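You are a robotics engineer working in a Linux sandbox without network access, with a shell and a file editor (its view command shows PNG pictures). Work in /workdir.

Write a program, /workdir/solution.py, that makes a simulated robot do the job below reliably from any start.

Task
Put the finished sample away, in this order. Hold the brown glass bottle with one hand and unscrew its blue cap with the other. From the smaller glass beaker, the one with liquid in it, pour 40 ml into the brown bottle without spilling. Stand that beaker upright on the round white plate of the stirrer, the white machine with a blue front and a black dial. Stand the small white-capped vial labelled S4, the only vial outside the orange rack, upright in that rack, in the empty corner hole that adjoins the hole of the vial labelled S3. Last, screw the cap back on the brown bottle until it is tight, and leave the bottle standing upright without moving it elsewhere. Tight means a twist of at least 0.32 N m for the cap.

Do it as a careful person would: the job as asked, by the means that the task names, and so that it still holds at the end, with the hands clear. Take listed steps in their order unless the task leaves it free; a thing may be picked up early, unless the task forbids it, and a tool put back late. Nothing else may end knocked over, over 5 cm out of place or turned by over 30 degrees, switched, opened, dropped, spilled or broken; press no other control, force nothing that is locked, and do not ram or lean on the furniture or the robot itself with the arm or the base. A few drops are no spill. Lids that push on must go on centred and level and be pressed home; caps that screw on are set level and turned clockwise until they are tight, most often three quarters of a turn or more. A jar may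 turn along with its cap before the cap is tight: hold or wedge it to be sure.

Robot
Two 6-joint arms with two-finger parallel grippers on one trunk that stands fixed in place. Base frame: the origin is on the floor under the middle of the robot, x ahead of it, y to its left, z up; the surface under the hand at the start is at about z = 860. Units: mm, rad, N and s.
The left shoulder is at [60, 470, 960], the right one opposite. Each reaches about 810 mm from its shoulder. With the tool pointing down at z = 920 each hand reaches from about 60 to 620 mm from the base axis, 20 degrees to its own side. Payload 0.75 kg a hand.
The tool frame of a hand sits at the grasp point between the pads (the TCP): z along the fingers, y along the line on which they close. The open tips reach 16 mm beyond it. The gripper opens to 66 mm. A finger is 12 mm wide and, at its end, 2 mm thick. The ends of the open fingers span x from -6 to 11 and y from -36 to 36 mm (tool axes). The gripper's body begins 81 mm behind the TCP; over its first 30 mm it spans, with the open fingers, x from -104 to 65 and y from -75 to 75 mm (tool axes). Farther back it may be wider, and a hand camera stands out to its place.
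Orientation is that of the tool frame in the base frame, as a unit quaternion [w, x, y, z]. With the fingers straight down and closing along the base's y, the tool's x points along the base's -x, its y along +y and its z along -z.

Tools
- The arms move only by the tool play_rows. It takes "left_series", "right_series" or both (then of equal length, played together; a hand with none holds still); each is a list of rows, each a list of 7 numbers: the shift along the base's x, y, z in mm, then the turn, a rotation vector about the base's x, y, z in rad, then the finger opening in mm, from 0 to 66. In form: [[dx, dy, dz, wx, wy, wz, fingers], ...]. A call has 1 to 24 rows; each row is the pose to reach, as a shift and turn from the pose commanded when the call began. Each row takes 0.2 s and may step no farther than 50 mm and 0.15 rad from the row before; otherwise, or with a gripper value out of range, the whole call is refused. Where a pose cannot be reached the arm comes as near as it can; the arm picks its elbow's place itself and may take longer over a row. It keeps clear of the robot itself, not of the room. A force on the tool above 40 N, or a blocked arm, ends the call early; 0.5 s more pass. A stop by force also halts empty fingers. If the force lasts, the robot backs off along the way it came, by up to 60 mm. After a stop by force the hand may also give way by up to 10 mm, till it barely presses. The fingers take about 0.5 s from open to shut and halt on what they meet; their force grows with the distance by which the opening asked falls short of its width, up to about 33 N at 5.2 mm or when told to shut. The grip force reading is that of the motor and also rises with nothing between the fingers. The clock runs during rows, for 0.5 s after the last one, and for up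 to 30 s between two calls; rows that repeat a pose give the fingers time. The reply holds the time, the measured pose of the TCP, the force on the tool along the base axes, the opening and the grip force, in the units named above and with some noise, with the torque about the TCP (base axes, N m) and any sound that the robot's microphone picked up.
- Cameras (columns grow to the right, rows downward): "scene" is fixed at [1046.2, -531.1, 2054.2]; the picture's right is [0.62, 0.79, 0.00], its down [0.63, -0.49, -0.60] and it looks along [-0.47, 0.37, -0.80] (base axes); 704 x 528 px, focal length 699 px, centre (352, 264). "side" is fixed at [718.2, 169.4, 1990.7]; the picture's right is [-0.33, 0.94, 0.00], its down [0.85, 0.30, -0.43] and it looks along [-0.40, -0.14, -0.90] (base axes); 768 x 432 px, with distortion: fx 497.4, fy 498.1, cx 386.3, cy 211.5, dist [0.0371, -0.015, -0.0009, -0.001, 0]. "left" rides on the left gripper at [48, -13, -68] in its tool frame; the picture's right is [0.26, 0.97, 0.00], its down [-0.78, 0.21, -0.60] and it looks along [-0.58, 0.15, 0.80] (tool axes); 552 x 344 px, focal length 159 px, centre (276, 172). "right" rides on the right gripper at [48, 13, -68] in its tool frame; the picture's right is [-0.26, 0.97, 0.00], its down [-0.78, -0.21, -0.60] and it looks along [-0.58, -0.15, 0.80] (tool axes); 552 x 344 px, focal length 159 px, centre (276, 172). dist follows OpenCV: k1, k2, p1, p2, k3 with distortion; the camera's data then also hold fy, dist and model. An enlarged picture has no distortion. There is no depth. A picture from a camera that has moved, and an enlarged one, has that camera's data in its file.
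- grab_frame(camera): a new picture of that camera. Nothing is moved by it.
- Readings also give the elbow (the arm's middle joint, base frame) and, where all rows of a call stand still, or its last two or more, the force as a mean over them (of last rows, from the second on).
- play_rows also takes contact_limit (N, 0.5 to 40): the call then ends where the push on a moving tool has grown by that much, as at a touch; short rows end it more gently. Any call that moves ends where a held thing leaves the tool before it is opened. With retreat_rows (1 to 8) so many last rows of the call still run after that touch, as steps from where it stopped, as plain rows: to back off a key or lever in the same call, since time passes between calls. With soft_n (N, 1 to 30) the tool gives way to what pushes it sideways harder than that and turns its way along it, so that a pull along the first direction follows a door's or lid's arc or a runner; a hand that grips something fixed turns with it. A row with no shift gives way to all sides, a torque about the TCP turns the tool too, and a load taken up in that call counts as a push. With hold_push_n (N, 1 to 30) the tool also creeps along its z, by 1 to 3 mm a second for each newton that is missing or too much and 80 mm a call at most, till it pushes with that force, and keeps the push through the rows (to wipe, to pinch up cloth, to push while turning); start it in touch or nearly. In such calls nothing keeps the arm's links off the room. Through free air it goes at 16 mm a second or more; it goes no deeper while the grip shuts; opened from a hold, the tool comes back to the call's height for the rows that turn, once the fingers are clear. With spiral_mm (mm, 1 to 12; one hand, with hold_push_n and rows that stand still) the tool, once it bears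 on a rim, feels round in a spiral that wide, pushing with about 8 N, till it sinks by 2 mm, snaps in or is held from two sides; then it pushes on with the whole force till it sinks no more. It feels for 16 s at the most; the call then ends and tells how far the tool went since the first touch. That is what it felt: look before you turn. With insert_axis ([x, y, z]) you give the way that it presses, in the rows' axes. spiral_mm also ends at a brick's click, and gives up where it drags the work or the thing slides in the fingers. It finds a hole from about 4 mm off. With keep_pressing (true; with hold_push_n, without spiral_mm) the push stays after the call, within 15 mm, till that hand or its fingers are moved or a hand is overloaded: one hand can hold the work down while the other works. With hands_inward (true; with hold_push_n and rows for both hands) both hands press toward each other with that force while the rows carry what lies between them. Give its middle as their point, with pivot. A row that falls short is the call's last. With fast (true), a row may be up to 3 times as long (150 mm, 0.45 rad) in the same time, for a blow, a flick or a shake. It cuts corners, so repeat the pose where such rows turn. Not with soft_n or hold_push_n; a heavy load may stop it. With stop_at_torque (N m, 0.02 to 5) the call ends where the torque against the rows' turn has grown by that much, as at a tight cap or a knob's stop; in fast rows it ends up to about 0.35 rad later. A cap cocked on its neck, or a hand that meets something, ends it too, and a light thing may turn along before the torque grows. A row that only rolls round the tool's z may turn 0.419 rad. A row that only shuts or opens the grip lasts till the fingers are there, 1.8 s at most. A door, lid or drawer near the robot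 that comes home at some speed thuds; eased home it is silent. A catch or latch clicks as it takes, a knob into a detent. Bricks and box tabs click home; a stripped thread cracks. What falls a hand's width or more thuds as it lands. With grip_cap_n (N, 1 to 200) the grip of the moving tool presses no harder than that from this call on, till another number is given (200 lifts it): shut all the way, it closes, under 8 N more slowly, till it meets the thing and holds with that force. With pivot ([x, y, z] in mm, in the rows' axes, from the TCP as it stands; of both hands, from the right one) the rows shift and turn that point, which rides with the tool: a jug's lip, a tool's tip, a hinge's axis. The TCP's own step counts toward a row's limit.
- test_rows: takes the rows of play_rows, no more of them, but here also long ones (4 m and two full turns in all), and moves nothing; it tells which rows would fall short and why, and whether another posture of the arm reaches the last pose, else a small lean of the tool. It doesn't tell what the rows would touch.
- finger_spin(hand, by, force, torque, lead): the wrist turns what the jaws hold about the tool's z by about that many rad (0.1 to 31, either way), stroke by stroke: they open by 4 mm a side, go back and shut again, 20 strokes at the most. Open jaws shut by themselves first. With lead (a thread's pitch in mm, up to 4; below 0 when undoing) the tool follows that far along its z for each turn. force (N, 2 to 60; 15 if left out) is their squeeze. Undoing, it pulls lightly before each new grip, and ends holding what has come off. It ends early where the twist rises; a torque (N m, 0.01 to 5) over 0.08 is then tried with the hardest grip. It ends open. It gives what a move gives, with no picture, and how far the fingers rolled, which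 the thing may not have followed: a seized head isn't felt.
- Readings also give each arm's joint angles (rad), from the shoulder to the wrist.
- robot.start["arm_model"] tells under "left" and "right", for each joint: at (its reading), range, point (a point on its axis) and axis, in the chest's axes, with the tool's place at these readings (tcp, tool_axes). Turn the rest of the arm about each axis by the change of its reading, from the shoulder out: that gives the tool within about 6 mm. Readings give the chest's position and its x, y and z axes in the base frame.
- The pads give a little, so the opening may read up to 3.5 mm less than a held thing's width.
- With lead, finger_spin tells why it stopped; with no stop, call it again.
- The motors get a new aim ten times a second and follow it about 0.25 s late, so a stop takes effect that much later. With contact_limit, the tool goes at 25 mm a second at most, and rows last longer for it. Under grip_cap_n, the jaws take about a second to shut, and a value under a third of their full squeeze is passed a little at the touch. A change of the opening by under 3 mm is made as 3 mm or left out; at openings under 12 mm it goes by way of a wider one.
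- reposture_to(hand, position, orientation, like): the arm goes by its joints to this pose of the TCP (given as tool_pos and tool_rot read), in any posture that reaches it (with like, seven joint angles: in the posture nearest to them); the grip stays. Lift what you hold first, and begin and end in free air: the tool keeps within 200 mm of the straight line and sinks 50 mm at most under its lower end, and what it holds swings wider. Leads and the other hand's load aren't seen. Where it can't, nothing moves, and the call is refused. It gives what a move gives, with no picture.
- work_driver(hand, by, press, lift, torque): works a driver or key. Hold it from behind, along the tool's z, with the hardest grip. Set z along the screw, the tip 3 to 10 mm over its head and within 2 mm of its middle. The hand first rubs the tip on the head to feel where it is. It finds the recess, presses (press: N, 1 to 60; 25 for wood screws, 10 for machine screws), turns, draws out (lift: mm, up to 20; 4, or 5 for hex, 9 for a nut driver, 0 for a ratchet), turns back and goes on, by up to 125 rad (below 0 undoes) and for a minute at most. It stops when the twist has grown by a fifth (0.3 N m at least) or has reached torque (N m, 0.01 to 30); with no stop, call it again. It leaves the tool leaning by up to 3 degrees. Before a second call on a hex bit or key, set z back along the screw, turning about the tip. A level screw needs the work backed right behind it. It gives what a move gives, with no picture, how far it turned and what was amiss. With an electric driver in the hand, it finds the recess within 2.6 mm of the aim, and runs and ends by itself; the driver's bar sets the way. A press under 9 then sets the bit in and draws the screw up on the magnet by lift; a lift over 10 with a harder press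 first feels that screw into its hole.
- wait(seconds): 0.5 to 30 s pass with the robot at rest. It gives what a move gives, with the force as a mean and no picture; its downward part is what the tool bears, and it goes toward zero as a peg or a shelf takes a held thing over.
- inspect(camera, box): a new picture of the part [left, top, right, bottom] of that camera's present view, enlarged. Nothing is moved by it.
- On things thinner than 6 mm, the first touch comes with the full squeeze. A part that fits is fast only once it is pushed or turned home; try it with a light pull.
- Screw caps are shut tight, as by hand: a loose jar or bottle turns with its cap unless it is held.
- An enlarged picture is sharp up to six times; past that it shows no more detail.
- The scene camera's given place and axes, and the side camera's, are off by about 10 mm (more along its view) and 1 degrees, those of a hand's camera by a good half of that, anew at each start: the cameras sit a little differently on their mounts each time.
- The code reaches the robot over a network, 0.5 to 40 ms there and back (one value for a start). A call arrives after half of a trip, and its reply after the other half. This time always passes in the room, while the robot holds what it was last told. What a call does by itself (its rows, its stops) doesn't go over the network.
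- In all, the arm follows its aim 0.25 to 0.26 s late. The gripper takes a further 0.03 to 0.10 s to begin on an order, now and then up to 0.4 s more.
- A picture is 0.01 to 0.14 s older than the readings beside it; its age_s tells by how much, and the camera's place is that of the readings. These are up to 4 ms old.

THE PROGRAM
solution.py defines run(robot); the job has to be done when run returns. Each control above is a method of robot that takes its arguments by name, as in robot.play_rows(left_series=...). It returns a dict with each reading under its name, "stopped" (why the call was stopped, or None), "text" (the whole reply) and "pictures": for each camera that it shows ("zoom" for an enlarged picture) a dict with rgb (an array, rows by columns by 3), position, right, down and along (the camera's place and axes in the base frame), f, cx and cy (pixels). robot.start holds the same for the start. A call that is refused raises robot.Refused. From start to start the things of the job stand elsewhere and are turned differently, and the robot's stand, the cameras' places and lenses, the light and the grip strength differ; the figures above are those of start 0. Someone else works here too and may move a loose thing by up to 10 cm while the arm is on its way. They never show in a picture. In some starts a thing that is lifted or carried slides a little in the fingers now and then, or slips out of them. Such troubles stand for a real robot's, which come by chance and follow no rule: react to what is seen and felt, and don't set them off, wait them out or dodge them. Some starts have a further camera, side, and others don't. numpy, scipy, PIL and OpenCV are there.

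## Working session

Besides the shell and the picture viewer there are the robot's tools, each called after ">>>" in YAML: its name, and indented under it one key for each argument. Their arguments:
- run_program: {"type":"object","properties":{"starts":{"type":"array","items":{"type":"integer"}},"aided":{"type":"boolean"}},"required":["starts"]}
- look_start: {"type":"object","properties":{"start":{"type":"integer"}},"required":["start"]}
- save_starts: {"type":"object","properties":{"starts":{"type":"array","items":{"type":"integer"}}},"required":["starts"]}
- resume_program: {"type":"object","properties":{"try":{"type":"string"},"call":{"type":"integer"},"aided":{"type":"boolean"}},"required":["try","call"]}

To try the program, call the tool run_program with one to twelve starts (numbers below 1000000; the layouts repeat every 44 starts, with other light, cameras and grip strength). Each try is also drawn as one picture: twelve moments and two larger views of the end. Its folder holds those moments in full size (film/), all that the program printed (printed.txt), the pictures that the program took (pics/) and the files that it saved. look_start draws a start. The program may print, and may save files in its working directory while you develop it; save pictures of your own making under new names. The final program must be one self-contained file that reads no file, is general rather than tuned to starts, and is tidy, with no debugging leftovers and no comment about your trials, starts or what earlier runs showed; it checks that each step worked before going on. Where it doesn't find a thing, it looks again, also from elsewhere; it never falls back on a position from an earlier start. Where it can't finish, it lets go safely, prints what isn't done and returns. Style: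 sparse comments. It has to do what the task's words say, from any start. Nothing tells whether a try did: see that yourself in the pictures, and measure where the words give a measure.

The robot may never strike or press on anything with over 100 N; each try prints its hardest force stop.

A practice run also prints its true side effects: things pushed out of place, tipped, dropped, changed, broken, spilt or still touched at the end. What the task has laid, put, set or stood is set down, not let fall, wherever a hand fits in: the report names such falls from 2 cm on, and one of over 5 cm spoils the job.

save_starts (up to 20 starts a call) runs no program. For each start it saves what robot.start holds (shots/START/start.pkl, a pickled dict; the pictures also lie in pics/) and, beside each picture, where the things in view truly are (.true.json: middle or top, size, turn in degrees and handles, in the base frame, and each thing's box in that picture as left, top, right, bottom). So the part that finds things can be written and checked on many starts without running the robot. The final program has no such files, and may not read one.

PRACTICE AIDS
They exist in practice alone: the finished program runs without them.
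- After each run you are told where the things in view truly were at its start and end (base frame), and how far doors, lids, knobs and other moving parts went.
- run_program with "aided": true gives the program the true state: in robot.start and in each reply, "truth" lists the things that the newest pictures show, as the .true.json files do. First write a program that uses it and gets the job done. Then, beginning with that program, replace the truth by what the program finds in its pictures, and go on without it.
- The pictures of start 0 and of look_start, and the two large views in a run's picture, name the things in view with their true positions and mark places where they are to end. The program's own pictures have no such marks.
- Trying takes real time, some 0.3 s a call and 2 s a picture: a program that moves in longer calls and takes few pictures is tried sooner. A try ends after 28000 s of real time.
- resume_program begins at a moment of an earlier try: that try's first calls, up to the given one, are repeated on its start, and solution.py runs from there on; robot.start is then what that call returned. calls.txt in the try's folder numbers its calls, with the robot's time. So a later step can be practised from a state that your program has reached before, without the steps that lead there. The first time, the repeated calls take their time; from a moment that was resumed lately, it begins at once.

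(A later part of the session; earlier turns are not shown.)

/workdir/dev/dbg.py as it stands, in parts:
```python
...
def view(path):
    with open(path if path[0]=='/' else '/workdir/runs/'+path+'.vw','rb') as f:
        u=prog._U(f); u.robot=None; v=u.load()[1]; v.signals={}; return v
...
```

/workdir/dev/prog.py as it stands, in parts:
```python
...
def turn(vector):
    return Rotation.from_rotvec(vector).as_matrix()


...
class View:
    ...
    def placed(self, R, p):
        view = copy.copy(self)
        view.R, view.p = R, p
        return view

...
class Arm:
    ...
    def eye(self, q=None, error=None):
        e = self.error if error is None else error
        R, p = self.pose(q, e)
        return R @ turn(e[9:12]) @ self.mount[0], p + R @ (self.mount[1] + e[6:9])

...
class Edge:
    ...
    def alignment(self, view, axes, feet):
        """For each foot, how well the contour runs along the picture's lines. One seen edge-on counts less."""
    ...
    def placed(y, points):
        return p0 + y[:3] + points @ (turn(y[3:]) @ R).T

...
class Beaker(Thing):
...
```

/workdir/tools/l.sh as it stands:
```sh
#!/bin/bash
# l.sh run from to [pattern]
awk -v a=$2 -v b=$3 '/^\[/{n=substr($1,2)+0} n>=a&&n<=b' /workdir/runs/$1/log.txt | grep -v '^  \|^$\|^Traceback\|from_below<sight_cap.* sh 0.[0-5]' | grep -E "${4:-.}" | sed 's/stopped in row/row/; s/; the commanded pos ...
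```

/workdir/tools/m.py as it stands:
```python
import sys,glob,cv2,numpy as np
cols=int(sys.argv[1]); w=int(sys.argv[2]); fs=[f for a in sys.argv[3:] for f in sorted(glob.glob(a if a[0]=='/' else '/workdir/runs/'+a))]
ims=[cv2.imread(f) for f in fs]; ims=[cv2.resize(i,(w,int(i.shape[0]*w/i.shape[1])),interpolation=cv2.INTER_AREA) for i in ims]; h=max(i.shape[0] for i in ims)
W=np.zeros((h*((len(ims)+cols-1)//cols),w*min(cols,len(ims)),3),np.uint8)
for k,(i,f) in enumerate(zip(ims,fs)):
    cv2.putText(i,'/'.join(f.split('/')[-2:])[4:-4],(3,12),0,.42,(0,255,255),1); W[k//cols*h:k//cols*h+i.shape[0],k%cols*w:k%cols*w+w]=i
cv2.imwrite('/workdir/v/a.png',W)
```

View /workdir/v/a.png

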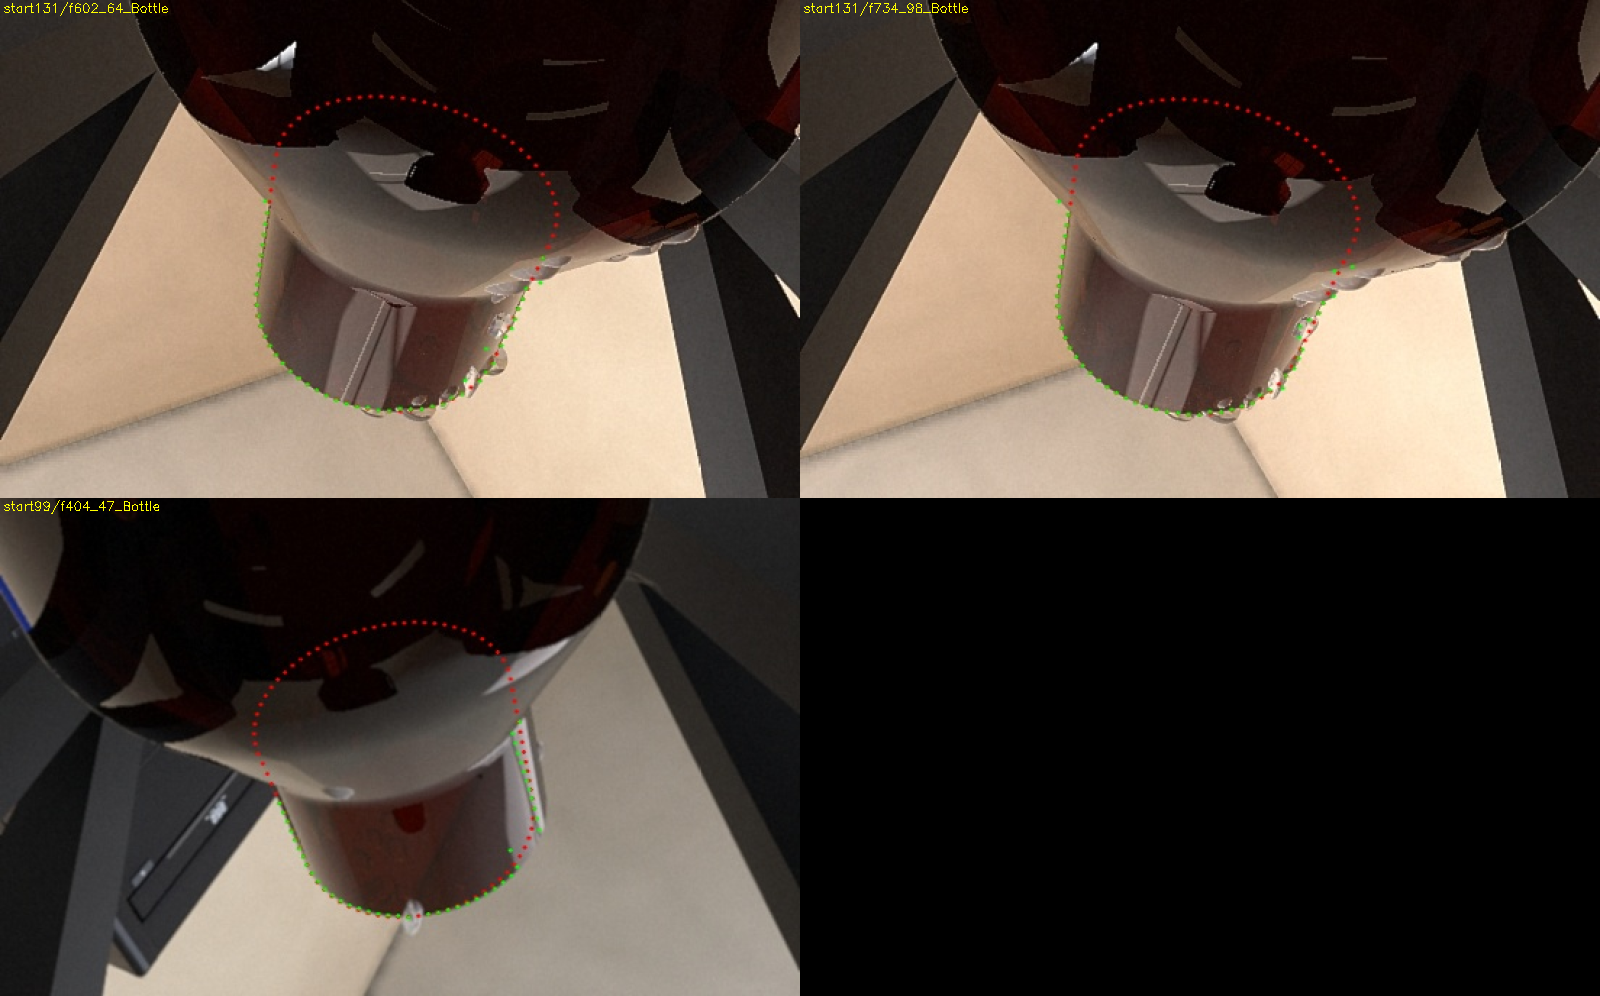

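```bash
cd /workdir && ls runs/030_start131 | grep -v '^f[0-9]' ; tools/l.sh 030_start131 300 520 | head -70; echo; tools/l.sh 030_start99 130 330 | head -90
```

```text
calls.txt
film
film.png
log.pkl
log.txt
pics
printed.txt
s1.st
s2.st
s3.st
s4.st
s5.st
solution.py
[301 t651] fit Bottle confirm<confirm<g sh 0.63 [410.2 -87.3 -0.1] moved [-0. 0.2 -0.1] tilt0.0 err [-0.8 0.7 -0.1]
[301 t651] Bottle.confirm True False blue -36.29
[304 t654] fit Beaker confirm<inspect<measure sh 0.69 [427.4 -294.9 -0.6] moved [1.4 0.6 -0.6] tilt0.0 err [-1.6 0.1 -0.6]
[306 t657] fit Beaker confirm<inspect<measure sh 0.73 [425.8 -295.8 2.2] moved [-1.6 -0.9 2.2] tilt0.0 err [-3.2 -0.8 2.2]
[307 t657] fit Beaker confirm<measure<g sh 0.70 [426.2 -294.8 1. ] moved [0.3 1. 1. ] tilt0.0 err [-2.8 0.2 1. ]
[307 t657] Beaker.content 54.37
[307 t657] fit Beaker confirm<measure<g sh 0.69 [427.4 -294.9 -0.6] moved [1.3 -0.1 -0.6] tilt0.0 err [-1.6 0.1 -0.6]
[307 t657] Beaker.content 56.66
[307 t657] fit Beaker confirm<measure<g sh 0.73 [425.8 -295.8 2.2] moved [-1.6 -0.9 2.2] tilt0.0 err [-3.2 -0.8 2.2]
[307 t657] Beaker.content 54.46
[307 t657] Pouring.measure 54.46
[307 t657] Pouring.plan_pour 0.74 0.25 1.83 spout 0.17
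[310 t665] fit Beaker confirm<lift<pour sh 0.54 [429.1 -296. 1.1] moved [3.3 -0.2 1.1] tilt0.0 err [0.1 -1. 1.1]
[316 t676] shut right small beaker 50.50 [430.1 -296.8 38.8]
[318 t678] review Beaker lift<pour same err [-0.5 -0.8 1.3] tilt 0.41 0
[321 t686] review Beaker tip<g same err [-2.5 0.1 2. ] tilt 28.90 29
[322 t686] fit Bottle check_bottle<tip<g sh 0.40 [410.2 -86.8 -0.2] moved [-0. 0.5 -0.1] tilt0.0 err [-0.8 1.2 -0.2]
[324 t690] review Beaker tip<g same err [-3.2 0.5 1.2] tilt 54.21 54
[327 t696] review Beaker tip<g same err [-3.4 0.2 1.1] tilt 62.64 63
[329 t700] review Beaker tip<g same err [-3.3 0.8 1.3] tilt 68.42 69
[331 t704] review Beaker tip<g same err [-3.2 0.4 0.9] tilt 72.27 72
[334 t712] review Beaker tip<g same err [-4.2 0.7 0.7] tilt 75.36 75
[335 t716] Pouring.tip 54.56 75.18 75.36 offset 0.00
[338 t724] review Beaker put<pour same err [-0.4 -0.9 2.2] tilt 0.38 1
[346 t739] ease put 15.15 [-1. 1. -0.9] T-0.35 [430.1 -295.4 1. ]
[355 t754] fit Beaker confirm<inspect<measure sh 0.67 [429.2 -294.8 -0.9] moved [-0.8 0.5 -0.9] tilt0.0 err [-1.8 0.2 -0.9]
[357 t756] fit Beaker confirm<inspect<measure sh 0.69 [427.9 -295.6 2.1] moved [-1.4 -0.8 2.1] tilt0.0 err [-3.1 -0.6 2.1]
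[358 t756] fit Beaker confirm<measure<g sh 0.66 [427.9 -295.1 0.7] moved [0. 0.5 0.7] tilt0.0 err [-3.1 -0.1 0.7]
[358 t756] Beaker.content 16.68
[358 t756] fit Beaker confirm<measure<g sh 0.67 [429.2 -294.8 -0.9] moved [1.4 0.3 -0.9] tilt0.0 err [-1.8 0.2 -0.9]
[358 t756] Beaker.content 17.98
[358 t756] fit Beaker confirm<measure<g sh 0.69 [427.9 -295.6 2.1] moved [-1.4 -0.8 2.1] tilt0.0 err [-3.1 -0.6 2.1]
[358 t756] Beaker.content 16.64
[358 t756] Pouring.measure 16.68
[358 t756] Pouring.plan_pour 0.74 0.25 1.83 spout 0.17
[361 t764] fit Beaker confirm<lift<pour sh 0.60 [432.3 -296.5 0.3] moved [4.4 -0.9 0.3] tilt0.0 err [1.3 -1.5 0.3]
[364 t770] shut right small beaker 49.60 [433.6 -295.6 36.5]
[366 t772] review Beaker lift<pour same err [-0.7 -0.3 1.2] tilt 0.26 0
[369 t780] review Beaker tip<g same err [-3.1 -0.1 1.5] tilt 28.61 29
[370 t780] fit Bottle check_bottle<tip<g sh 0.37 [411. -87.2 1.2] moved [0.8 0.1 1.3] tilt0.0 err [0. 0.8 1.2]
[372 t783] review Beaker tip<g same err [-3.4 0.6 0.8] tilt 69.08 69
[375 t787] review Beaker tip<g same err [-3.5 -0.3 1. ] tilt 73.44 74
[378 t796] review Beaker tip<g same err [-4.2 0.2 0.4] tilt 76.78 77
[379 t799] Pouring.tip 69.63 76.49 76.78 offset -2.47
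[382 t807] review Beaker put<pour same err [-0.9 -0.2 1.4] tilt 0.10 0
[391 t823] ease put 14.99 [1. -2.4 3.7] T+0.29 [433.8 -295.7 0.7]
[400 t839] fit Beaker confirm<inspect<measure sh 0.71 [432.3 -295.3 -1. ] moved [-1.5 0.5 -1. ] tilt0.0 err [-1.7 -0.3 -1. ]
[402 t841] fit Beaker confirm<inspect<measure sh 0.67 [431. -295.9 2.1] moved [-1.3 -0.6 2.1] tilt0.0 err [-3. -0.9 2.1]
[403 t841] fit Beaker confirm<measure<g sh 0.63 [430.9 -295.7 0.6] moved [-0. 0.2 0.6] tilt0.0 err [-3.1 -0.7 0.6]
[403 t841] Beaker.content 16.40
[403 t841] fit Beaker confirm<measure<g sh 0.71 [432.3 -295.3 -1. ] moved [1.3 0.4 -1. ] tilt0.0 err [-1.7 -0.3 -1. ]
[403 t841] Beaker.content 18.71
[403 t841] fit Beaker confirm<measure<g sh 0.67 [431. -295.9 2.1] moved [-1.3 -0.6 2.1] tilt0.0 err [-3. -0.9 2.1]
[403 t841] Beaker.content 16.27
[403 t841] Pouring.measure 16.40
[403 t841] Pouring.plan_pour 0.74 0.25 1.83 spout 0.17
[406 t849] fit Beaker confirm<lift<pour sh 0.59 [435.2 -297.2 0.6] moved [4.2 -1.3 0.6] tilt0.0 err [1.2 -2.2 0.6]
[410 t856] shut right small beaker 49.90 [436.5 -297.2 37.3]
[412 t858] review Beaker lift<pour same err [-0.8 -0.1 0.8] tilt 0.28 0
[415 t866] review Beaker tip<g same err [-2.5 -0. 1.3] tilt 28.86 29
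[416 t866] fit Bottle check_bottle<tip<g sh 0.35 [411. -87. 1.1] moved [0.8 0.4 1.2] tilt0.0 err [-0. 1. 1.1]
[418 t870] review Beaker tip<g same err [-3.7 0.6 0.3] tilt 70.63 71
[422 t876] review Beaker tip<g same err [-3.2 0.1 0.9] tilt 74.81 75
[425 t884] review Beaker tip<g same err [-3.2 -0.2 0.1] tilt 77.54 77
[426 t887] Pouring.tip 71.05 77.75 77.54 offset -1.22
[429 t895] review Beaker put<pour same err [-0.3 0.1 1.1] tilt 0.47 0
[438 t911] ease put 14.59 [-0.6 1.4 7.2] T-0.30 [436.1 -296.2 0.6]
[447 t926] fit Beaker confirm<inspect<measure sh 0.73 [435.2 -295.6 -0.8] moved [-0.9 0.6 -0.8] tilt0.0 err [-1.8 0.4 -0.8]
[449 t929] fit Beaker confirm<inspect<measure sh 0.67 [433.9 -296.5 2.1] moved [-1.4 -0.9 2.1] tilt0.0 err [-3.1 -0.5 2.1]
[450 t929] fit Beaker confirm<measure<g sh 0.65 [433.6 -296. 0.7] moved [-0.2 0.5 0.7] tilt0.0 err [-3.4 0. 0.7]

[130 t295] shut left blue cap 46.10 [420.2 -2. 142.5]
[131 t299] stroke 1.30 -0.52 [-13. 21.1 -0.6] T-0.08 tw 0.02 [419.9 -1.8 142.6] hw 57.20 
[136 t309] shut left blue cap 44.30 [419.8 -2.8 143.3]
[137 t313] stroke 1.30 -0.52 [-14.5 24.8 0.5] T-0.10 tw 0.03 [420.9 -2.7 142. ] hw 57.20 
[145 t327] shut left blue cap 45.00 [420.4 -2.4 144. ]
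[149 t334] ease unscrew -0.21 [-13.6 16.2 -9.1] T+0.04 [419.6 -2.7 133.2]
[153 t342] fit Cap follow<review<review sh 0.90 [10.5 -0. -837.9] moved [-1.1 -0. 1.2] tilt153.6 
[153 t342] review Cap put<set_aside NEW turn [0. -1.9 0. ] foot [-1.1 -0. 1.2] err [-3.3 1.2 0. ] tilt 2.27 3
[161 t356] ease put 15.16 [-2. -0.6 9.1] T-0.11 [355. 247.5 0.2]
[177 t385] fit Bottle confirm<confirm<g sh 0.58 [423.4 1.2 0.2] moved [3.4 3.7 0.2] tilt0.0 err [-3.6 3.2 0.2]
[177 t385] Bottle.confirm True False blue -26.26
[177 t385] ===== 2 pour
[179 t386] fit Bottle confirm<confirm<g sh 0.54 [423.1 1.3 0.3] moved [-0.2 0.1 0.3] tilt0.0 err [-3.9 3.3 0.3]
[179 t386] Bottle.confirm True False blue -24.76
[182 t390] fit Beaker confirm<inspect<measure sh 0.67 [432.6 -211.4 -0.5] moved [0.6 0.1 -0.5] tilt0.0 err [-2.4 1.6 -0.5]
[184 t392] fit Beaker confirm<inspect<measure sh 0.48 [431.3 -212. 1.8] moved [-1.3 -0.5 1.8] tilt0.0 err [-3.7 1. 1.8]
[185 t392] fit Beaker confirm<measure<g sh 0.09 [436.5 -211.1 0.2] moved [5.2 0.9 0.2] tilt0.0 err [1.5 1.9 0.2]
[185 t392] fit Beaker confirm<measure<g sh 0.67 [432.6 -211.4 -0.5] moved [1.3 0.5 -0.5] tilt0.0 err [-2.4 1.6 -0.5]
[185 t392] Beaker.content 57.02
[185 t392] fit Beaker confirm<measure<g sh 0.48 [431.3 -212. 1.8] moved [-1.3 -0.5 1.8] tilt0.0 err [-3.7 1. 1.8]
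[185 t392] Beaker.content 54.79
[185 t392] Pouring.measure 55.90
[185 t392] Pouring.plan_pour 0.61 -0.50 -0.64 spout 2.71
[188 t397] fit Beaker confirm<lift<pour sh 0.49 [432.7 -211.9 1. ] moved [1.4 0.1 1. ] tilt0.0 err [-2.3 1.1 1. ]
[191 t402] shut right small beaker 50.40 [433.1 -210.4 39. ]
[193 t404] review Beaker lift<pour same err [-2.2 1. 1.6] tilt 0.17 0
[197 t412] review Beaker tip<g same err [-2.9 1.1 0.8] tilt 28.94 29
[198 t412] fit Bottle check_bottle<tip<g sh 0.40 [423.4 -0.6 0.3] moved [0.3 -1.9 0.1] tilt0.0 err [-3.6 1.4 0.3]
[200 t416] review Beaker tip<g same err [-3.1 1.2 -0.3] tilt 53.63 54
[203 t422] review Beaker tip<g same err [-2.9 1.4 -0.6] tilt 61.65 62
[205 t426] review Beaker tip<g same err [-4.2 1.3 -0.9] tilt 67.46 67
[207 t429] review Beaker tip<g same err [-3.4 1. -0.8] tilt 71.71 72
[210 t438] review Beaker tip<g same err [-4.1 1.3 -0.7] tilt 74.45 74
[211 t442] Pouring.tip 53.98 74.42 74.45 offset 0.00
[215 t450] review Beaker put<pour NEW turn [1. -2.3 -0. ] foot [0.4 -0.7 -2.4] err [-2.1 2.1 2.5] tilt 2.37 1
[223 t464] ease put 16.28 [-3.6 -3. 2.8] T+0.11 [434.3 -211. 2.4]
[233 t477] fit Beaker confirm<inspect<measure sh 0.65 [433.8 -209.7 -0.6] moved [-0.5 1.3 -0.6] tilt0.0 err [-2.2 2.3 -0.6]
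[235 t480] fit Beaker confirm<inspect<measure sh 0.46 [432.8 -210.2 1.7] moved [-1. -0.5 1.7] tilt0.0 err [-3.2 1.8 1.7]
[236 t480] fit Beaker confirm<measure<g sh 0.14 [432.4 -212.4 0. ] moved [-0.4 -2.2 0. ] tilt0.0 err [-3.6 -0.4 0. ]
[236 t480] fit Beaker confirm<measure<g sh 0.65 [433.8 -209.7 -0.6] moved [1. 0.5 -0.6] tilt0.0 err [-2.2 2.3 -0.6]
[236 t480] Beaker.content 21.28
[236 t480] fit Beaker confirm<measure<g sh 0.46 [432.8 -210.2 1.7] moved [-1. -0.5 1.7] tilt0.0 err [-3.2 1.8 1.7]
[236 t480] Beaker.content 19.86
[236 t480] Pouring.measure 20.57
[236 t480] Pouring.plan_pour 0.61 -0.50 -0.64 spout 2.62
[239 t484] fit Beaker confirm<lift<pour sh 0.53 [436. -210.3 0.3] moved [3.2 -0.1 0.3] tilt0.0 err [-0. 1.7 0.3]
[242 t490] shut right small beaker 49.70 [436.5 -209.9 38. ]
[244 t492] review Beaker lift<pour same err [-0.9 2.6 1.3] tilt 0.31 0
[248 t500] review Beaker tip<g same err [-2.3 1.5 -0.8] tilt 28.97 29
[249 t500] fit Bottle check_bottle<tip<g sh 0.44 [423.3 -0.1 1. ] moved [0.2 -1.5 0.7] tilt0.0 err [-3.7 1.9 1. ]
[251 t504] review Beaker tip<g same err [-3.9 2.4 -1.6] tilt 68.11 68
[255 t511] review Beaker tip<g NEW turn [0.5 -4.6 0. ] foot [-1.9 0.1 -0. ] err [-3.8 1.4 0.9] tilt 69.69 74
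[260 t523] review Beaker tip<g same err [-3.5 0.9 0.7] tilt 76.22 80
[261 t527] Pouring.tip 68.72 76.90 None offset -1.21
[265 t534] review Beaker put<pour same err [-2.4 1.7 3.3] tilt 0.09 4
[273 t549] ease put 17.80 [-6.1 -1.9 6.1] T-0.11 [437.2 -209.8 3. ]
[281 t561] fit Beaker confirm<inspect<measure sh 0.63 [436.3 -209.9 -0.8] moved [-0.8 -0.1 -0.8] tilt0.0 err [-2.7 2.1 -0.8]
[283 t564] fit Beaker confirm<inspect<measure sh 0.47 [435.4 -210.7 1.4] moved [-1. -0.8 1.4] tilt0.0 err [-3.6 1.3 1.4]
[284 t564] fit Beaker confirm<measure<g sh 0.14 [439.1 -213.6 0.1] moved [3.7 -3. 0.1] tilt0.0 err [0.1 -1.6 0.1]
[284 t564] fit Beaker confirm<measure<g sh 0.63 [436.3 -209.9 -0.8] moved [1. 0.8 -0.8] tilt0.0 err [-2.7 2.1 -0.8]
[284 t564] Beaker.content 13.08
[284 t564] fit Beaker confirm<measure<g sh 0.47 [435.4 -210.7 1.4] moved [-1. -0.8 1.4] tilt0.0 err [-3.6 1.3 1.4]
[284 t564] Beaker.content 11.12
[284 t564] Pouring.measure 12.10
[284 t564] ===== 3 stand
[286 t567] fit Plate confirm<inspect<look_at sh 0.90 [695. -116.7 2.7] moved [3.5 0.3 2.7] tilt0.0 err [-5. 3.3 2.7]
[288 t570] fit Beaker confirm<inspect<carry_to_plate sh 0.62 [436.3 -210.2 -0.4] moved [0.9 0.5 -0.4] tilt0.0 err [-2.7 1.8 -0.4]
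[290 t572] fit Beaker confirm<inspect<carry_to_plate sh 0.43 [435.4 -210.8 1.9] moved [-0.9 -0.6 1.9] tilt0.0 err [-3.6 1.2 1.9]
[293 t576] fit Beaker confirm<lift<carry_to_plate sh 0.50 [438.6 -210.8 -0. ] moved [3.2 -0. -0. ] tilt0.0 err [-0.4 1.2 -0. ]
[300 t590] shut right small beaker 49.70 [438.8 -211.7 37.6]
[302 t592] review Beaker lift<carry_to_plate NEW turn [0.1 -1.2 0. ] foot [-1.1 -0.7 -2.7] err [-2.3 1.5 2.5] tilt 0.97 0
[305 t597] review Beaker carry_to_plate<stand same err [-1.9 2. 3.2] tilt 0.33 1
[307 t600] review Beaker put<carry_to_plate same err [-2.6 2.6 4.2] tilt 0.30 1
[317 t619] ease put 15.97 [3.6 0.8 1.8] T-0.01 [696. -116.9 73.6]
[324 t628] fit Beaker confirm<seen<verify sh 0.42 [703. -112.2 71.3] moved [7. 4.7 -1.4] tilt0.0 err [6. 6.8 1.3]
[325 t632] ===== 4 stow
[327 t636] fit Rack confirm<inspect<choose_hole sh 0.40 [556. 177.7 0.5] moved [2.5 0.7 0.5] tilt0.0 
[328 t636] Racking.choose_hole (21, -42) [579.4 136.9 864.5]
```

```bash
cd /workdir && tools/l.sh 030_start131 90 190 | head -70; grep -h 'Pouring.tip' runs/0*/log.txt | cut -c1-100
```

```text
[91 t218] shut right blue cap 45.50 [410.5 -85.7 143.6]
[93 t225] stroke 2.01 1.83 [-19.4 -18. -0.2] T-0.16 tw 0.12 [410.8 -85.7 144.9] hw 57.70 
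[98 t236] shut right blue cap 44.70 [410.4 -85.5 142.6]
[100 t243] stroke 2.00 1.83 [-20.9 -19. -0.6] T-0.16 tw 0.10 [411.8 -84.6 144.7] hw 57.70 
[108 t258] shut right blue cap 45.80 [410.5 -84.9 144.5]
[110 t265] stroke 2.00 1.83 [-19.2 -17.5 -8.3] T-0.06 tw 0.00 [411.7 -85. 150.3] hw 57.70 
[116 t276] shut right blue cap 45.20 [410.4 -85.4 143.4]
[119 t281] ease unscrew 12.96 [-5.6 -5. -11.1] T-0.06 [409.6 -86.1 119.9]
[127 t295] shut right blue cap 44.90 [408.6 -85.9 141.4]
[129 t302] stroke 2.00 1.82 [-16.5 -18.3 -0.1] T-0.10 tw 0.03 [411.2 -87.5 141.1] hw 56.00 
[138 t320] shut right blue cap 45.80 [412.4 -86.1 143.5]
[140 t327] stroke 2.00 1.85 [-23.5 -3.7 -5.5] T-0.16 tw 0.06 [400.5 -75.5 145.8] hw 54.20 
[147 t340] shut right blue cap 45.20 [409.6 -87.5 142.9]
[151 t347] ease unscrew 12.54 [-6.5 -7.5 -12.5] T+0.03 [408.6 -88.5 120.5]
[158 t360] shut right blue cap 44.40 [408.7 -88.6 144. ]
[160 t367] stroke 2.00 1.83 [-20.4 -18.8 -8. ] T-0.09 tw 0.02 [409.8 -88.8 145.2] hw 53.10 
[169 t385] shut right blue cap 45.20 [410. -88.3 145.9]
[176 t396] shut left brown bottle 56.80 [408.3 -85.8 105. ]
[179 t404] stroke 2.00 1.83 [-20.5 -17.2 -8.7] T-0.11 tw 0.04 [410.4 -87.2 152.8] hw 56.50 
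[184 t413] shut right blue cap 45.50 [409.3 -87.9 142.1]
[187 t418] ease unscrew 12.95 [3.7 1.5 0.6] T+0.10 [409.3 -88. 120. ]
[187 t418] Traceback (most recent call last):
<run_path>.Failed: the cap does not come off
[170 t338] Pouring.tip 54.49 75.09 75.09
[206 t402] Pouring.tip 69.36 81.39 81.49
[138 t287] Pouring.tip 54.26 74.80 75.05
[175 t359] Pouring.tip 69.32 82.66 82.73
[172 t341] Pouring.tip 54.05 74.53 74.89
[206 t402] Pouring.tip 69.16 77.15 77.47
[335 t716] Pouring.tip 54.56 75.18 75.36 offset 0.00
[379 t799] Pouring.tip 69.63 76.49 76.78 offset -2.47
[426 t887] Pouring.tip 71.05 77.75 77.54 offset -1.22
[470 t964] Pouring.tip 71.81 78.46 None offset -0.50
[211 t442] Pouring.tip 53.98 74.42 74.45 offset 0.00
[261 t527] Pouring.tip 68.72 76.90 None offset -1.21
```

```bash
cd /workdir && python3 tools/m.py 3 620 '030_start99/f193_r*.jpg' '030_start99/f215_r*.jpg' '030_start99/f244_r*.jpg' '030_start99/f251_r*.jpg' '030_start99/f255_r*.jpg' '030_start99/f302_r*.jpg'; cat dev/trk.py | head -60
```

```text
from dbg import *
from scipy.optimize import minimize
P_=dict(SIG=1.0,EPS=4.0,PD=0.0012,PA=0.00004,FLAT=8.0)
def streaks(rgb):
    grey=cv2.GaussianBlur(brightness(rgb),(0,0),0.6)
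    gx,gy=cv2.Sobel(grey,-1,1,0)/8,cv2.Sobel(grey,-1,0,1)/8
    a,b,c=(cv2.GaussianBlur(m,(0,0),P_['SIG']) for m in (gx*gx-gy*gy,2*gx*gy,gx*gx+gy*gy))
    return np.dstack([a,b])/(c+P_['EPS'])[...,None]
EDG={'B':[Edge([ring(26.2,70)],darkness,6),Edge([ring(24.6,0.3),ring(25.7,2),ring(25.7,66)],darkness,4,hull=True,keep=lambda p:p[:,2]<60)],
     'V':[Edge([ring(14.7,60)],darkness,6)]}
def lie(view,edges,axes,feet):
    total=0
    for e in edges:
        p=e.points(lambda c:view.project(feet.mean(0)+c@axes.T))
        uv=view.project(feet[:,None]+p@axes.T); d=np.roll(uv,-1,1)-np.roll(uv,1,1); x,y=d[...,0],d[...,1]
        m=view.sample(view.signal(streaks),uv); L=np.hypot(x,y)+1e-6
        s=-(m[...,0]*(x*x-y*y)+m[...,1]*2*x*y)/L**2*view.inside(uv,1)
        width=np.abs((uv[...,0]*y-uv[...,1]*x).sum(1))/L.sum(1)
        k=slice(None) if e.keep is None else e.keep(p)
        total=total+s[:,k].mean(1)*np.minimum(1,0.6+0.4*width/P_['FLAT'])
    return total/len(edges)
def track(v,edges,seat,angles=np.arange(-46,17,2.),slides=np.arange(-6,42,1.),depths=np.arange(-9,10,1.)):
    def full(x):
        Q=turn(np.radians([x[4],x[0],0])); axes=Q@seat[0]; across=np.cross([0,1,0],axes[:,2])
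        return axes,Q@seat[1]-np.multiply.outer(x[1],axes[:,2])+np.multiply.outer(x[2],across)+[0,x[3],0]
    def score(x):
        axes,feet=full(x)
        return lie(v,edges,axes,feet.reshape(-1,3))-P_['PD']*x[2]**2-P_['PA']*x[0]**2-0.004*(x[3]**2+x[4]**2)
    S,D=[a.ravel() for a in np.meshgrid(slides,depths)]
    out=[]
    for a in angles:
        sc=score([a,S,D,0,0]); k=sc.argmax(); out.append((sc[k],a,S[k],D[k]))
    best=max(out)
    x0=np.r_[best[1:],0,0]
    r=minimize(lambda x:-score(x)[0],x0,method='Nelder-Mead',options=dict(initial_simplex=np.vstack([x0,x0+np.eye(5)]),xatol=0.1,fatol=1e-3))
    far=max([o[0] for o in out if abs(o[1]-best[1])>8 or abs(o[2]-best[2])>6])
    return r.x,-r.fun,full(r.x),best[0],far
def intool(v):
    R,p=v.tool; return v.placed(R.T@v.R,R.T@(v.p-p))
def cases():
  for run in sorted(glob.glob('/workdir/runs/025_start*')):
    nominal=None
    for f in sorted(glob.glob(run+'/h*_B*.vw')):
        v=view(f); nominal=nominal or v.seat; yield f[18:-3],v,nominal
if __name__=='__main__':
  for a in sys.argv[1:]: P_[a.split('=')[0]]=float(a.split('=')[1])
  ims=[]; E=[]; off={}
  for f,v,nominal in cases():
        w=intool(v); x,s,(ax,ft),b,far=track(w,EDG['B'],nominal)
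        R,p=v.tool; e=p+R@(ft+36*ax[:,2])-v.truth['centre']; tl=np.degrees(np.arccos((R@ax)[2,2]))
        e=e-off.setdefault(f[:8],e); E.append((tl-v.truth['tilt'],norm(e),b-far))
        if abs(E[-1][0])>2.6 or norm(e)>6.5:
            print(f.ljust(26),x,'s%.2f %.2f far %.2f'%(s,b,far),'err',e,'tilt %.0f/%d'%(tl,v.truth['tilt'])); ims.append(drawfit(w,EDG['B'],ft,ax,scale=2)[:520,300:860])
  E=np.array(E); print('median',np.median(abs(E),0)*100)
  if ims: show(ims,4,420)
```

View /workdir/v/a.png

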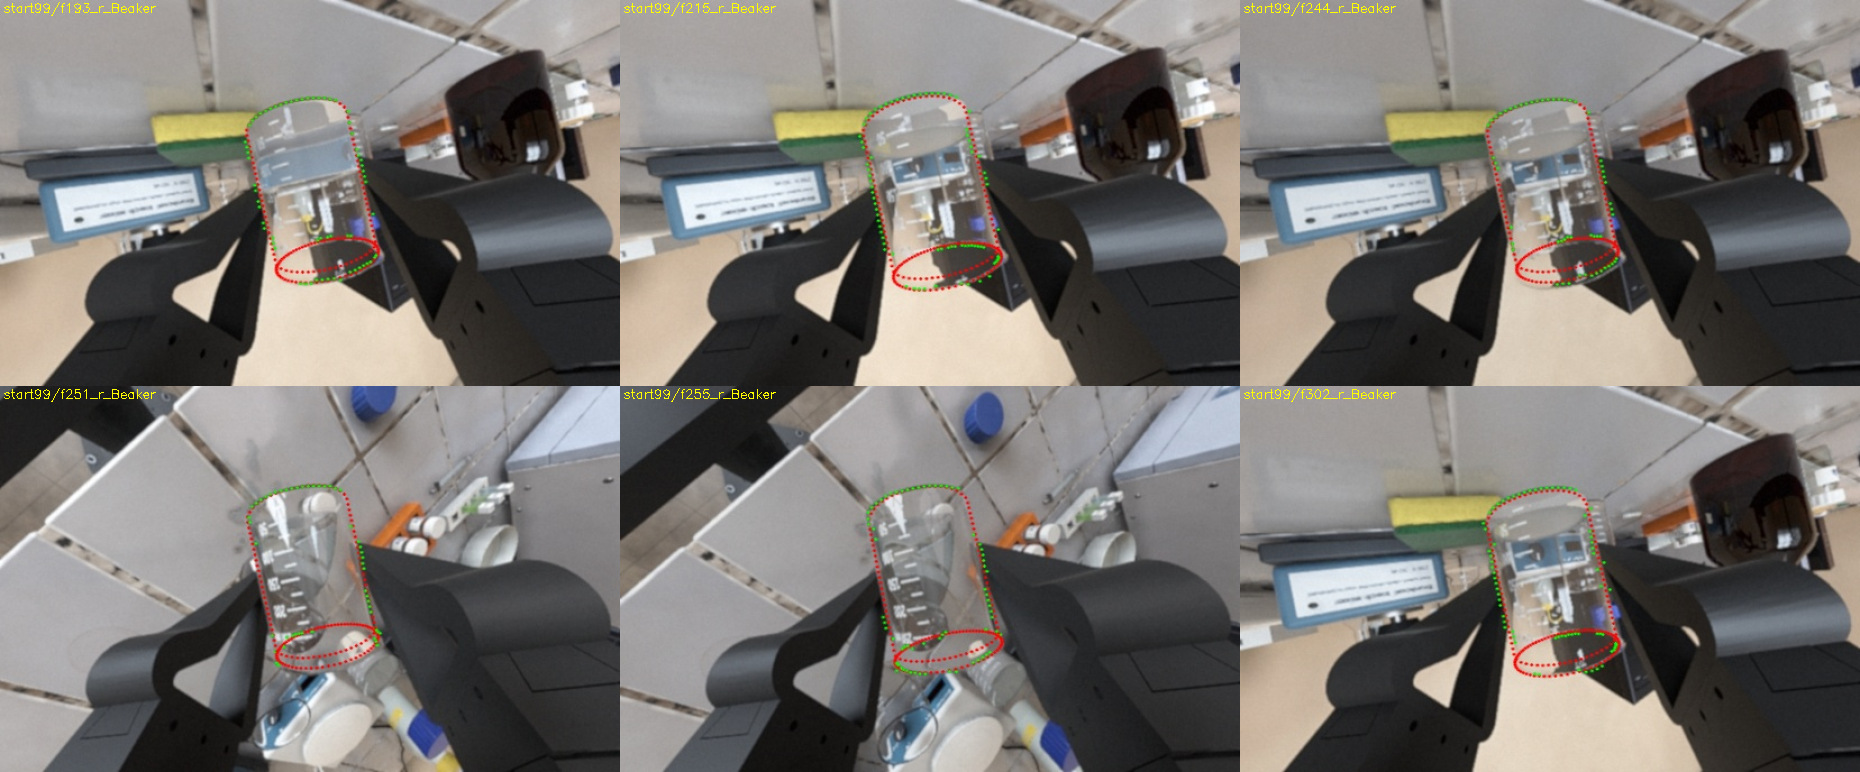

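```bash
cd /workdir && for r in runs/02[6-9]* runs/030*; do echo $r; grep -h 'Pouring.tip\|Pouring.measure\|plan_pour' $r/log.txt | cut -c1-100; done; cat dev/trk2.py
```

```text
runs/026_start0
runs/027_start0
runs/028_start131
runs/028_start99
runs/029_start131
runs/029_start99
runs/030_start131
[307 t657] Pouring.measure 54.46
[307 t657] Pouring.plan_pour 0.74 0.25 1.83 spout 0.17
[335 t716] Pouring.tip 54.56 75.18 75.36 offset 0.00
[358 t756] Pouring.measure 16.68
[358 t756] Pouring.plan_pour 0.74 0.25 1.83 spout 0.17
[379 t799] Pouring.tip 69.63 76.49 76.78 offset -2.47
[403 t841] Pouring.measure 16.40
[403 t841] Pouring.plan_pour 0.74 0.25 1.83 spout 0.17
[426 t887] Pouring.tip 71.05 77.75 77.54 offset -1.22
[450 t929] Pouring.measure 16.31
[450 t929] Pouring.plan_pour 0.43 0.50 1.48 spout 0.09
[470 t964] Pouring.tip 71.81 78.46 None offset -0.50
[491 t996] Pouring.measure 15.26
runs/030_start99
[185 t392] Pouring.measure 55.90
[185 t392] Pouring.plan_pour 0.61 -0.50 -0.64 spout 2.71
[211 t442] Pouring.tip 53.98 74.42 74.45 offset 0.00
[236 t480] Pouring.measure 20.57
[236 t480] Pouring.plan_pour 0.61 -0.50 -0.64 spout 2.62
[261 t527] Pouring.tip 68.72 76.90 None offset -1.21
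[284 t564] Pouring.measure 12.10
from trk import *
ims=[]
for s in (88,99,102):
    job=restore(None,'024_start%d/s1'%s)[1][0]; h=job.right; L={e['n']:e['out'] for e in logs('024_start%d'%s)}
    revs=[int(l[1:].split()[0]) for l in open('/workdir/runs/024_start%d/log.txt'%s) if 'Beaker review' in l]
    for n in revs:
        v=view(glob.glob('/workdir/runs/024_start%d/f%03d_*Beaker.vw'%(s,n))[0]); v.tool=R,p=h.pose(v.q); w=intool(v)
        seat=(R.T@v.fit[1],R.T@(v.fit[0]-p)); x,sc,(ax,ft),b,far=track(w,EDG['B'],seat)
        T=[t for k in range(n-3,n+1) for t in L[k].get('truth',[]) if t['name']=='small beaker'][-1]
        print(s,n,x,'s%.2f far %.2f'%(sc,far),'err',p+R@(ft+36*ax[:,2])-T['centre'],'tilt %.1f/%d'%(np.degrees(np.arccos((R@ax)[2,2])),T['tilt']))
for f in sorted(glob.glob('/workdir/runs/025_start[17]/h*_V*.vw')):
    v=view(f); w=intool(v); ims.append(drawfit(w,[Edge([ring(14.7,60)],darkness,6),Edge([ring(14,0)],darkness,6)],v.seat[1],v.seat[0],scale=3)[200:750,500:1150])
show(ims,6,276)grep: runs/026_start0/log.txt: No such file or directory
grep: runs/027_start0/log.txt: No such file or directory
grep: runs/028_start131/log.txt: No such file or directory
grep: runs/028_start99/log.txt: No such file or directory
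```

```bash
cd /workdir && for r in runs/02[1-4]*; do echo $r $(grep -h 'Pouring.tip\|Pouring.measure' $r/log.txt 2>/dev/null| sed 's/.*Pouring.//' | tr '\n' '|'); done; cat > dev/trk3.py <<'E'
from dbg import *
from scipy.optimize import minimize
B=Beaker()
def analyse(view,axes,foot):
    def seat(x):
        swing = turn(np.radians([x[4], x[0], 0]))
        up = swing @ axes[:, 2]
        return swing @ axes, swing @ foot - np.outer(x[1], up) + np.outer(x[2], np.cross([0, 1, 0], up)) + [0, x[3], 0]
    def misfit(x):
        aligned = np.mean([edge.alignment(view, *seat(x)) for edge in B.edges], axis=0)
        return 4e-5 * x[0] ** 2 + 0.0012 * x[2] ** 2 + 0.004 * (x[3] ** 2 + x[4] ** 2) - aligned
    def refined(x):
        return minimize(lambda y: misfit(y)[0], x, method='Nelder-Mead', options=dict(initial_simplex=np.vstack([x, x + np.eye(5)]), xatol=0.1, fatol=1e-3))
    drops, depths = np.mgrid[-9:42, -9:10].reshape(2, -1)
    turns = np.arange(-46, 19, 2)
    M = np.array([misfit([a, drops, depths, 0, 0]) for a in turns])
    i, j = np.unravel_index(M.argmin(), M.shape)
    best = refined(np.array([turns[i], drops[j], depths[j], 0, 0], float))
    d,e=np.mgrid[-2:2.1:0.5,-3:3.1:0.5].reshape(2,-1)
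    near=[(misfit([0,d,e,y,0]),y) for y in (-1,-0.5,0,0.5,1)]
    m,y=min(near,key=lambda n:n[0].min()); k=m.argmin()
    return best.x,best.fun,misfit(np.zeros(5))[0],m[k],np.array([d[k],e[k],y]),seat(best.x)
def intool(v):
    R,p=v.tool; return v.placed(R.T@v.R,R.T@(v.p-p))
if __name__=='__main__':
  for f in sorted(sum([glob.glob('/workdir/runs/%s/f*_r_Beaker.vw'%a) for a in sys.argv[1:]],[])):
    v=view(f); x,b,z,n,nx,(ax,ft)=analyse(intool(v),*v.seat); R,p=v.tool
    t=lambda a:np.degrees(np.arccos((R@a)[2,2]))
    print(f[18:-12],x,'best %.2f zero %.2f near %.2f'%(b,z,n),nx,'tilt old %.1f new %.1f true %s'%(t(v.seat[0]),t(ax),v.truth and v.truth['tilt']))
E
python3 dev/trk3.py '030*'
```

```text
runs/021_start0
runs/021_start12
runs/021_start5
runs/022_start0
runs/022_start12
runs/023_start0
runs/023_start12
runs/024_start102 measure 54.63|tip 54.49 75.09 75.09|measure 26.56|tip 69.36 81.39 81.49|measure 9.11|
runs/024_start106
runs/024_start119
runs/024_start131
runs/024_start88 measure 55.19|tip 54.26 74.80 75.05|measure 29.94|tip 69.32 82.66 82.73|
runs/024_start93
runs/024_start94
runs/024_start99 measure 55.71|tip 54.05 74.53 74.89|measure 20.02|tip 69.16 77.15 77.47|measure 16.23|
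start131/f318 [-0.9 -0.8 -0.9 -0.3  0.7] best -0.74 zero -0.66 near -0.73 [-1. -1.  0.] tilt old 0.4 new 1.1 true 0
start131/f321 [ 0.1 -0.1 -0.7  0.2  0.2] best -0.59 zero -0.57 near -0.59 [ 0.  -0.5  0. ] tilt old 28.9 new 29.0 true 29
start131/f324 [-0.2 -0.3 -0.6  0.4  0.2] best -0.59 zero -0.56 near -0.58 [-0.5 -0.5  0.5] tilt old 54.2 new 54.1 true 54
start131/f327 [-1.  -0.4 -0.7 -0.1  0.6] best -0.60 zero -0.55 near -0.58 [-0.5 -0.5  0. ] tilt old 62.6 new 61.8 true 63
start131/f329 [-0.2 -0.7 -0.6 -0.3  1.2] best -0.61 zero -0.55 near -0.59 [-0.5 -0.5  0. ] tilt old 68.4 new 68.4 true 69
start131/f331 [-0.3 -0.7 -0.7 -0.   1.9] best -0.59 zero -0.52 near -0.55 [-0.5 -0.5  0. ] tilt old 72.3 new 72.3 true 72
start131/f334 [-0.2 -0.4 -0.7 -0.2  1.3] best -0.61 zero -0.56 near -0.60 [-0.5 -0.5  0. ] tilt old 75.4 new 75.4 true 75
start131/f338 [-1.9 -0.7 -1.2 -0.3  1. ] best -0.73 zero -0.59 near -0.70 [-1.  -1.  -0.5] tilt old 0.4 new 2.4 true 1
start131/f366 [-1.2 -1.6 -1.3 -0.5 -0.2] best -0.74 zero -0.52 near -0.72 [-1.5 -1.5 -0.5] tilt old 0.3 new 1.0 true 0
start131/f369 [ 1.1 -0.7 -1.2  0.3 -0.5] best -0.59 zero -0.54 near -0.58 [-0.5 -1.5  0.5] tilt old 28.6 new 29.7 true 29
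start131/f372 [-0.3 -1.2 -0.9 -0.3  0.8] best -0.60 zero -0.51 near -0.59 [-1.  -1.  -0.5] tilt old 69.1 new 68.9 true 69
start131/f375 [ 0.3 -1.2 -0.9 -0.3  0.2] best -0.62 zero -0.54 near -0.62 [-1.  -1.  -0.5] tilt old 73.4 new 73.8 true 74
start131/f378 [ 0.2 -1.3 -1.1 -0.3  0.2] best -0.63 zero -0.52 near -0.61 [-1. -1.  0.] tilt old 76.8 new 77.0 true 77
start131/f382 [-1.6 -1.1 -1.6 -0.5  0. ] best -0.73 zero -0.52 near -0.72 [-1.5 -1.5 -0.5] tilt old 0.1 new 1.6 true 0
start131/f412 [-1.7 -1.2 -1.5 -0.5  0.4] best -0.72 zero -0.52 near -0.70 [-1.5 -1.5 -0.5] tilt old 0.3 new 1.5 true 0
start131/f415 [ 0.7 -0.9 -0.6  0.  -1. ] best -0.56 zero -0.51 near -0.55 [-1.  -0.5  0. ] tilt old 28.9 new 29.4 true 29
start131/f418 [-1.4 -0.9 -0.9 -0.3  0.1] best -0.62 zero -0.50 near -0.61 [-1.  -1.  -0.5] tilt old 70.6 new 69.3 true 71
start131/f422 [-0.6 -1.1 -1.  -0.3  0.2] best -0.61 zero -0.49 near -0.61 [-1.  -1.  -0.5] tilt old 74.8 new 74.3 true 75
start131/f425 [-0.1 -1.  -0.9 -0.3  0.3] best -0.62 zero -0.48 near -0.62 [-1.  -1.  -0.5] tilt old 77.5 new 77.5 true 77
start131/f429 [-1.3 -1.1 -1.5 -0.6 -0.2] best -0.75 zero -0.53 near -0.73 [-1.5 -1.5 -0.5] tilt old 0.5 new 1.8 true 0
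start131/f458 [-1.  -2.5 -1.9  0.1 -0.5] best -0.66 zero -0.43 near -0.61 [-2.  -1.5  0. ] tilt old 0.2 new 0.8 true 0
start131/f460 [ 0.8  0.   0.4  0.4 -0.3] best -0.75 zero -0.72 near -0.74 [0.  0.5 0.5] tilt old 28.7 new 29.3 true 29
start131/f463 [ 0.4  0.3  0.6 -0.4 -0.2] best -0.77 zero -0.73 near -0.76 [ 0.5  0.5 -0.5] tilt old 71.3 new 71.6 true 72
start131/f466 [-0.   0.4  0.5 -0.3  0.2] best -0.73 zero -0.70 near -0.72 [0.5 0.5 0. ] tilt old 74.8 new 74.8 true 76
start131/f469 [-0.8  0.4  0.6 -0.4  0.4] best -0.74 zero -0.71 near -0.74 [ 0.5  0.5 -0.5] tilt old 77.7 new 77.2 true 79
start131/f472 [-0.3  0.  -0.  -0.  -0.1] best -0.68 zero -0.68 near -0.68 [0. 0. 0.] tilt old 0.5 new 0.7 true 0
start131/f507 [-0.8 -2.7 -2.1  0.3  0.1] best -0.66 zero -0.42 near -0.62 [-2. -2.  0.] tilt old 0.3 new 1.0 true 0
start131/f510 [ 0.1 -0.   0.1 -0.  -0.7] best -0.69 zero -0.68 near -0.68 [0. 0. 0.] tilt old 0.2 new 0.2 true 1
start131/f512 [ 0.1  0.1 -0.   0.  -0.3] best -0.69 zero -0.68 near -0.68 [0. 0. 0.] tilt old 0.3 new 0.3 true 1
start99/f193 [-1.5 -1.2 -0.3 -0.2 -0.5] best -0.69 zero -0.58 near -0.67 [-1.5 -0.5  0. ] tilt old 0.2 new 1.5 true 0
start99/f197 [-1.1 -0.7 -1.2 -0.6  0.5] best -0.68 zero -0.64 near -0.67 [-0.5 -1.  -0.5] tilt old 28.9 new 27.8 true 29
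start99/f200 [-0.8 -0.3 -1.1 -0.4 -1. ] best -0.56 zero -0.51 near -0.55 [-0.5 -1.5 -0.5] tilt old 53.6 new 53.2 true 54
start99/f203 [ 0.  -0.6 -0.5 -0.3 -0.1] best -0.61 zero -0.55 near -0.61 [-0.5 -0.5 -0.5] tilt old 61.7 new 61.7 true 62
start99/f205 [-2.1 -0.5 -0.3  0.3 -0.6] best -0.59 zero -0.55 near -0.57 [-0.5  0.   0. ] tilt old 67.5 new 65.8 true 67
start99/f207 [-1.7 -0.2 -0.7  0.6 -0. ] best -0.56 zero -0.54 near -0.55 [ 0.  -0.5  0.5] tilt old 71.7 new 70.2 true 72
start99/f210 [-1.  -0.6 -1.  -0.1 -1.3] best -0.55 zero -0.51 near -0.52 [-0.5 -1.5  0.5] tilt old 74.4 new 74.0 true 74
start99/f215 [-2.3 -1.2 -3.7 -0.3  1. ] best -0.69 zero -0.42 near -0.65 [-1.  -3.  -0.5] tilt old 0.1 new 2.4 true 1
start99/f244 [-2.  -1.9 -1.9 -0.6  0.5] best -0.68 zero -0.43 near -0.66 [-2.  -2.  -0.5] tilt old 0.3 new 2.3 true 0
start99/f248 [-0.8 -1.6 -1.5 -0.6  0.6] best -0.65 zero -0.52 near -0.64 [-1.5 -1.5 -0.5] tilt old 29.0 new 28.1 true 29
start99/f251 [-2.3 -1.2 -0.8  0.4 -0.1] best -0.58 zero -0.48 near -0.55 [-1.  -0.5  0. ] tilt old 68.1 new 66.2 true 68
start99/f255 [-4.6 -1.6 -1.8  0.3  0.5] best -0.57 zero -0.49 near -0.55 [-1.5 -1.   0.5] tilt old 73.8 new 69.7 true 74
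start99/f260 [ 2.1  0.6 -1.  -0.  -0. ] best -0.59 zero -0.56 near -0.58 [ 0.5 -1.   0. ] tilt old 76.2 new 78.0 true 80
start99/f265 [ 2.2 -0.4  0.1 -1.   0. ] best -0.69 zero -0.62 near -0.67 [ 0.  0. -1.] tilt old 0.1 new 2.3 true 4
start99/f302 [-1.2 -2.5 -2.3 -0.7  0.1] best -0.69 zero -0.37 near -0.67 [-2.  -2.5 -0.5] tilt old 0.2 new 1.0 true 0
start99/f305 [-0.1  0.  -1.2  0.5 -0.2] best -0.68 zero -0.65 near -0.68 [ 0.  -1.   0.5] tilt old 0.3 new 0.2 true 1
start99/f307 [-0.1  0.  -1.3  0.6 -0.4] best -0.68 zero -0.64 near -0.68 [ 0.  -1.   0.5] tilt old 0.3 new 0.5 true 1
```

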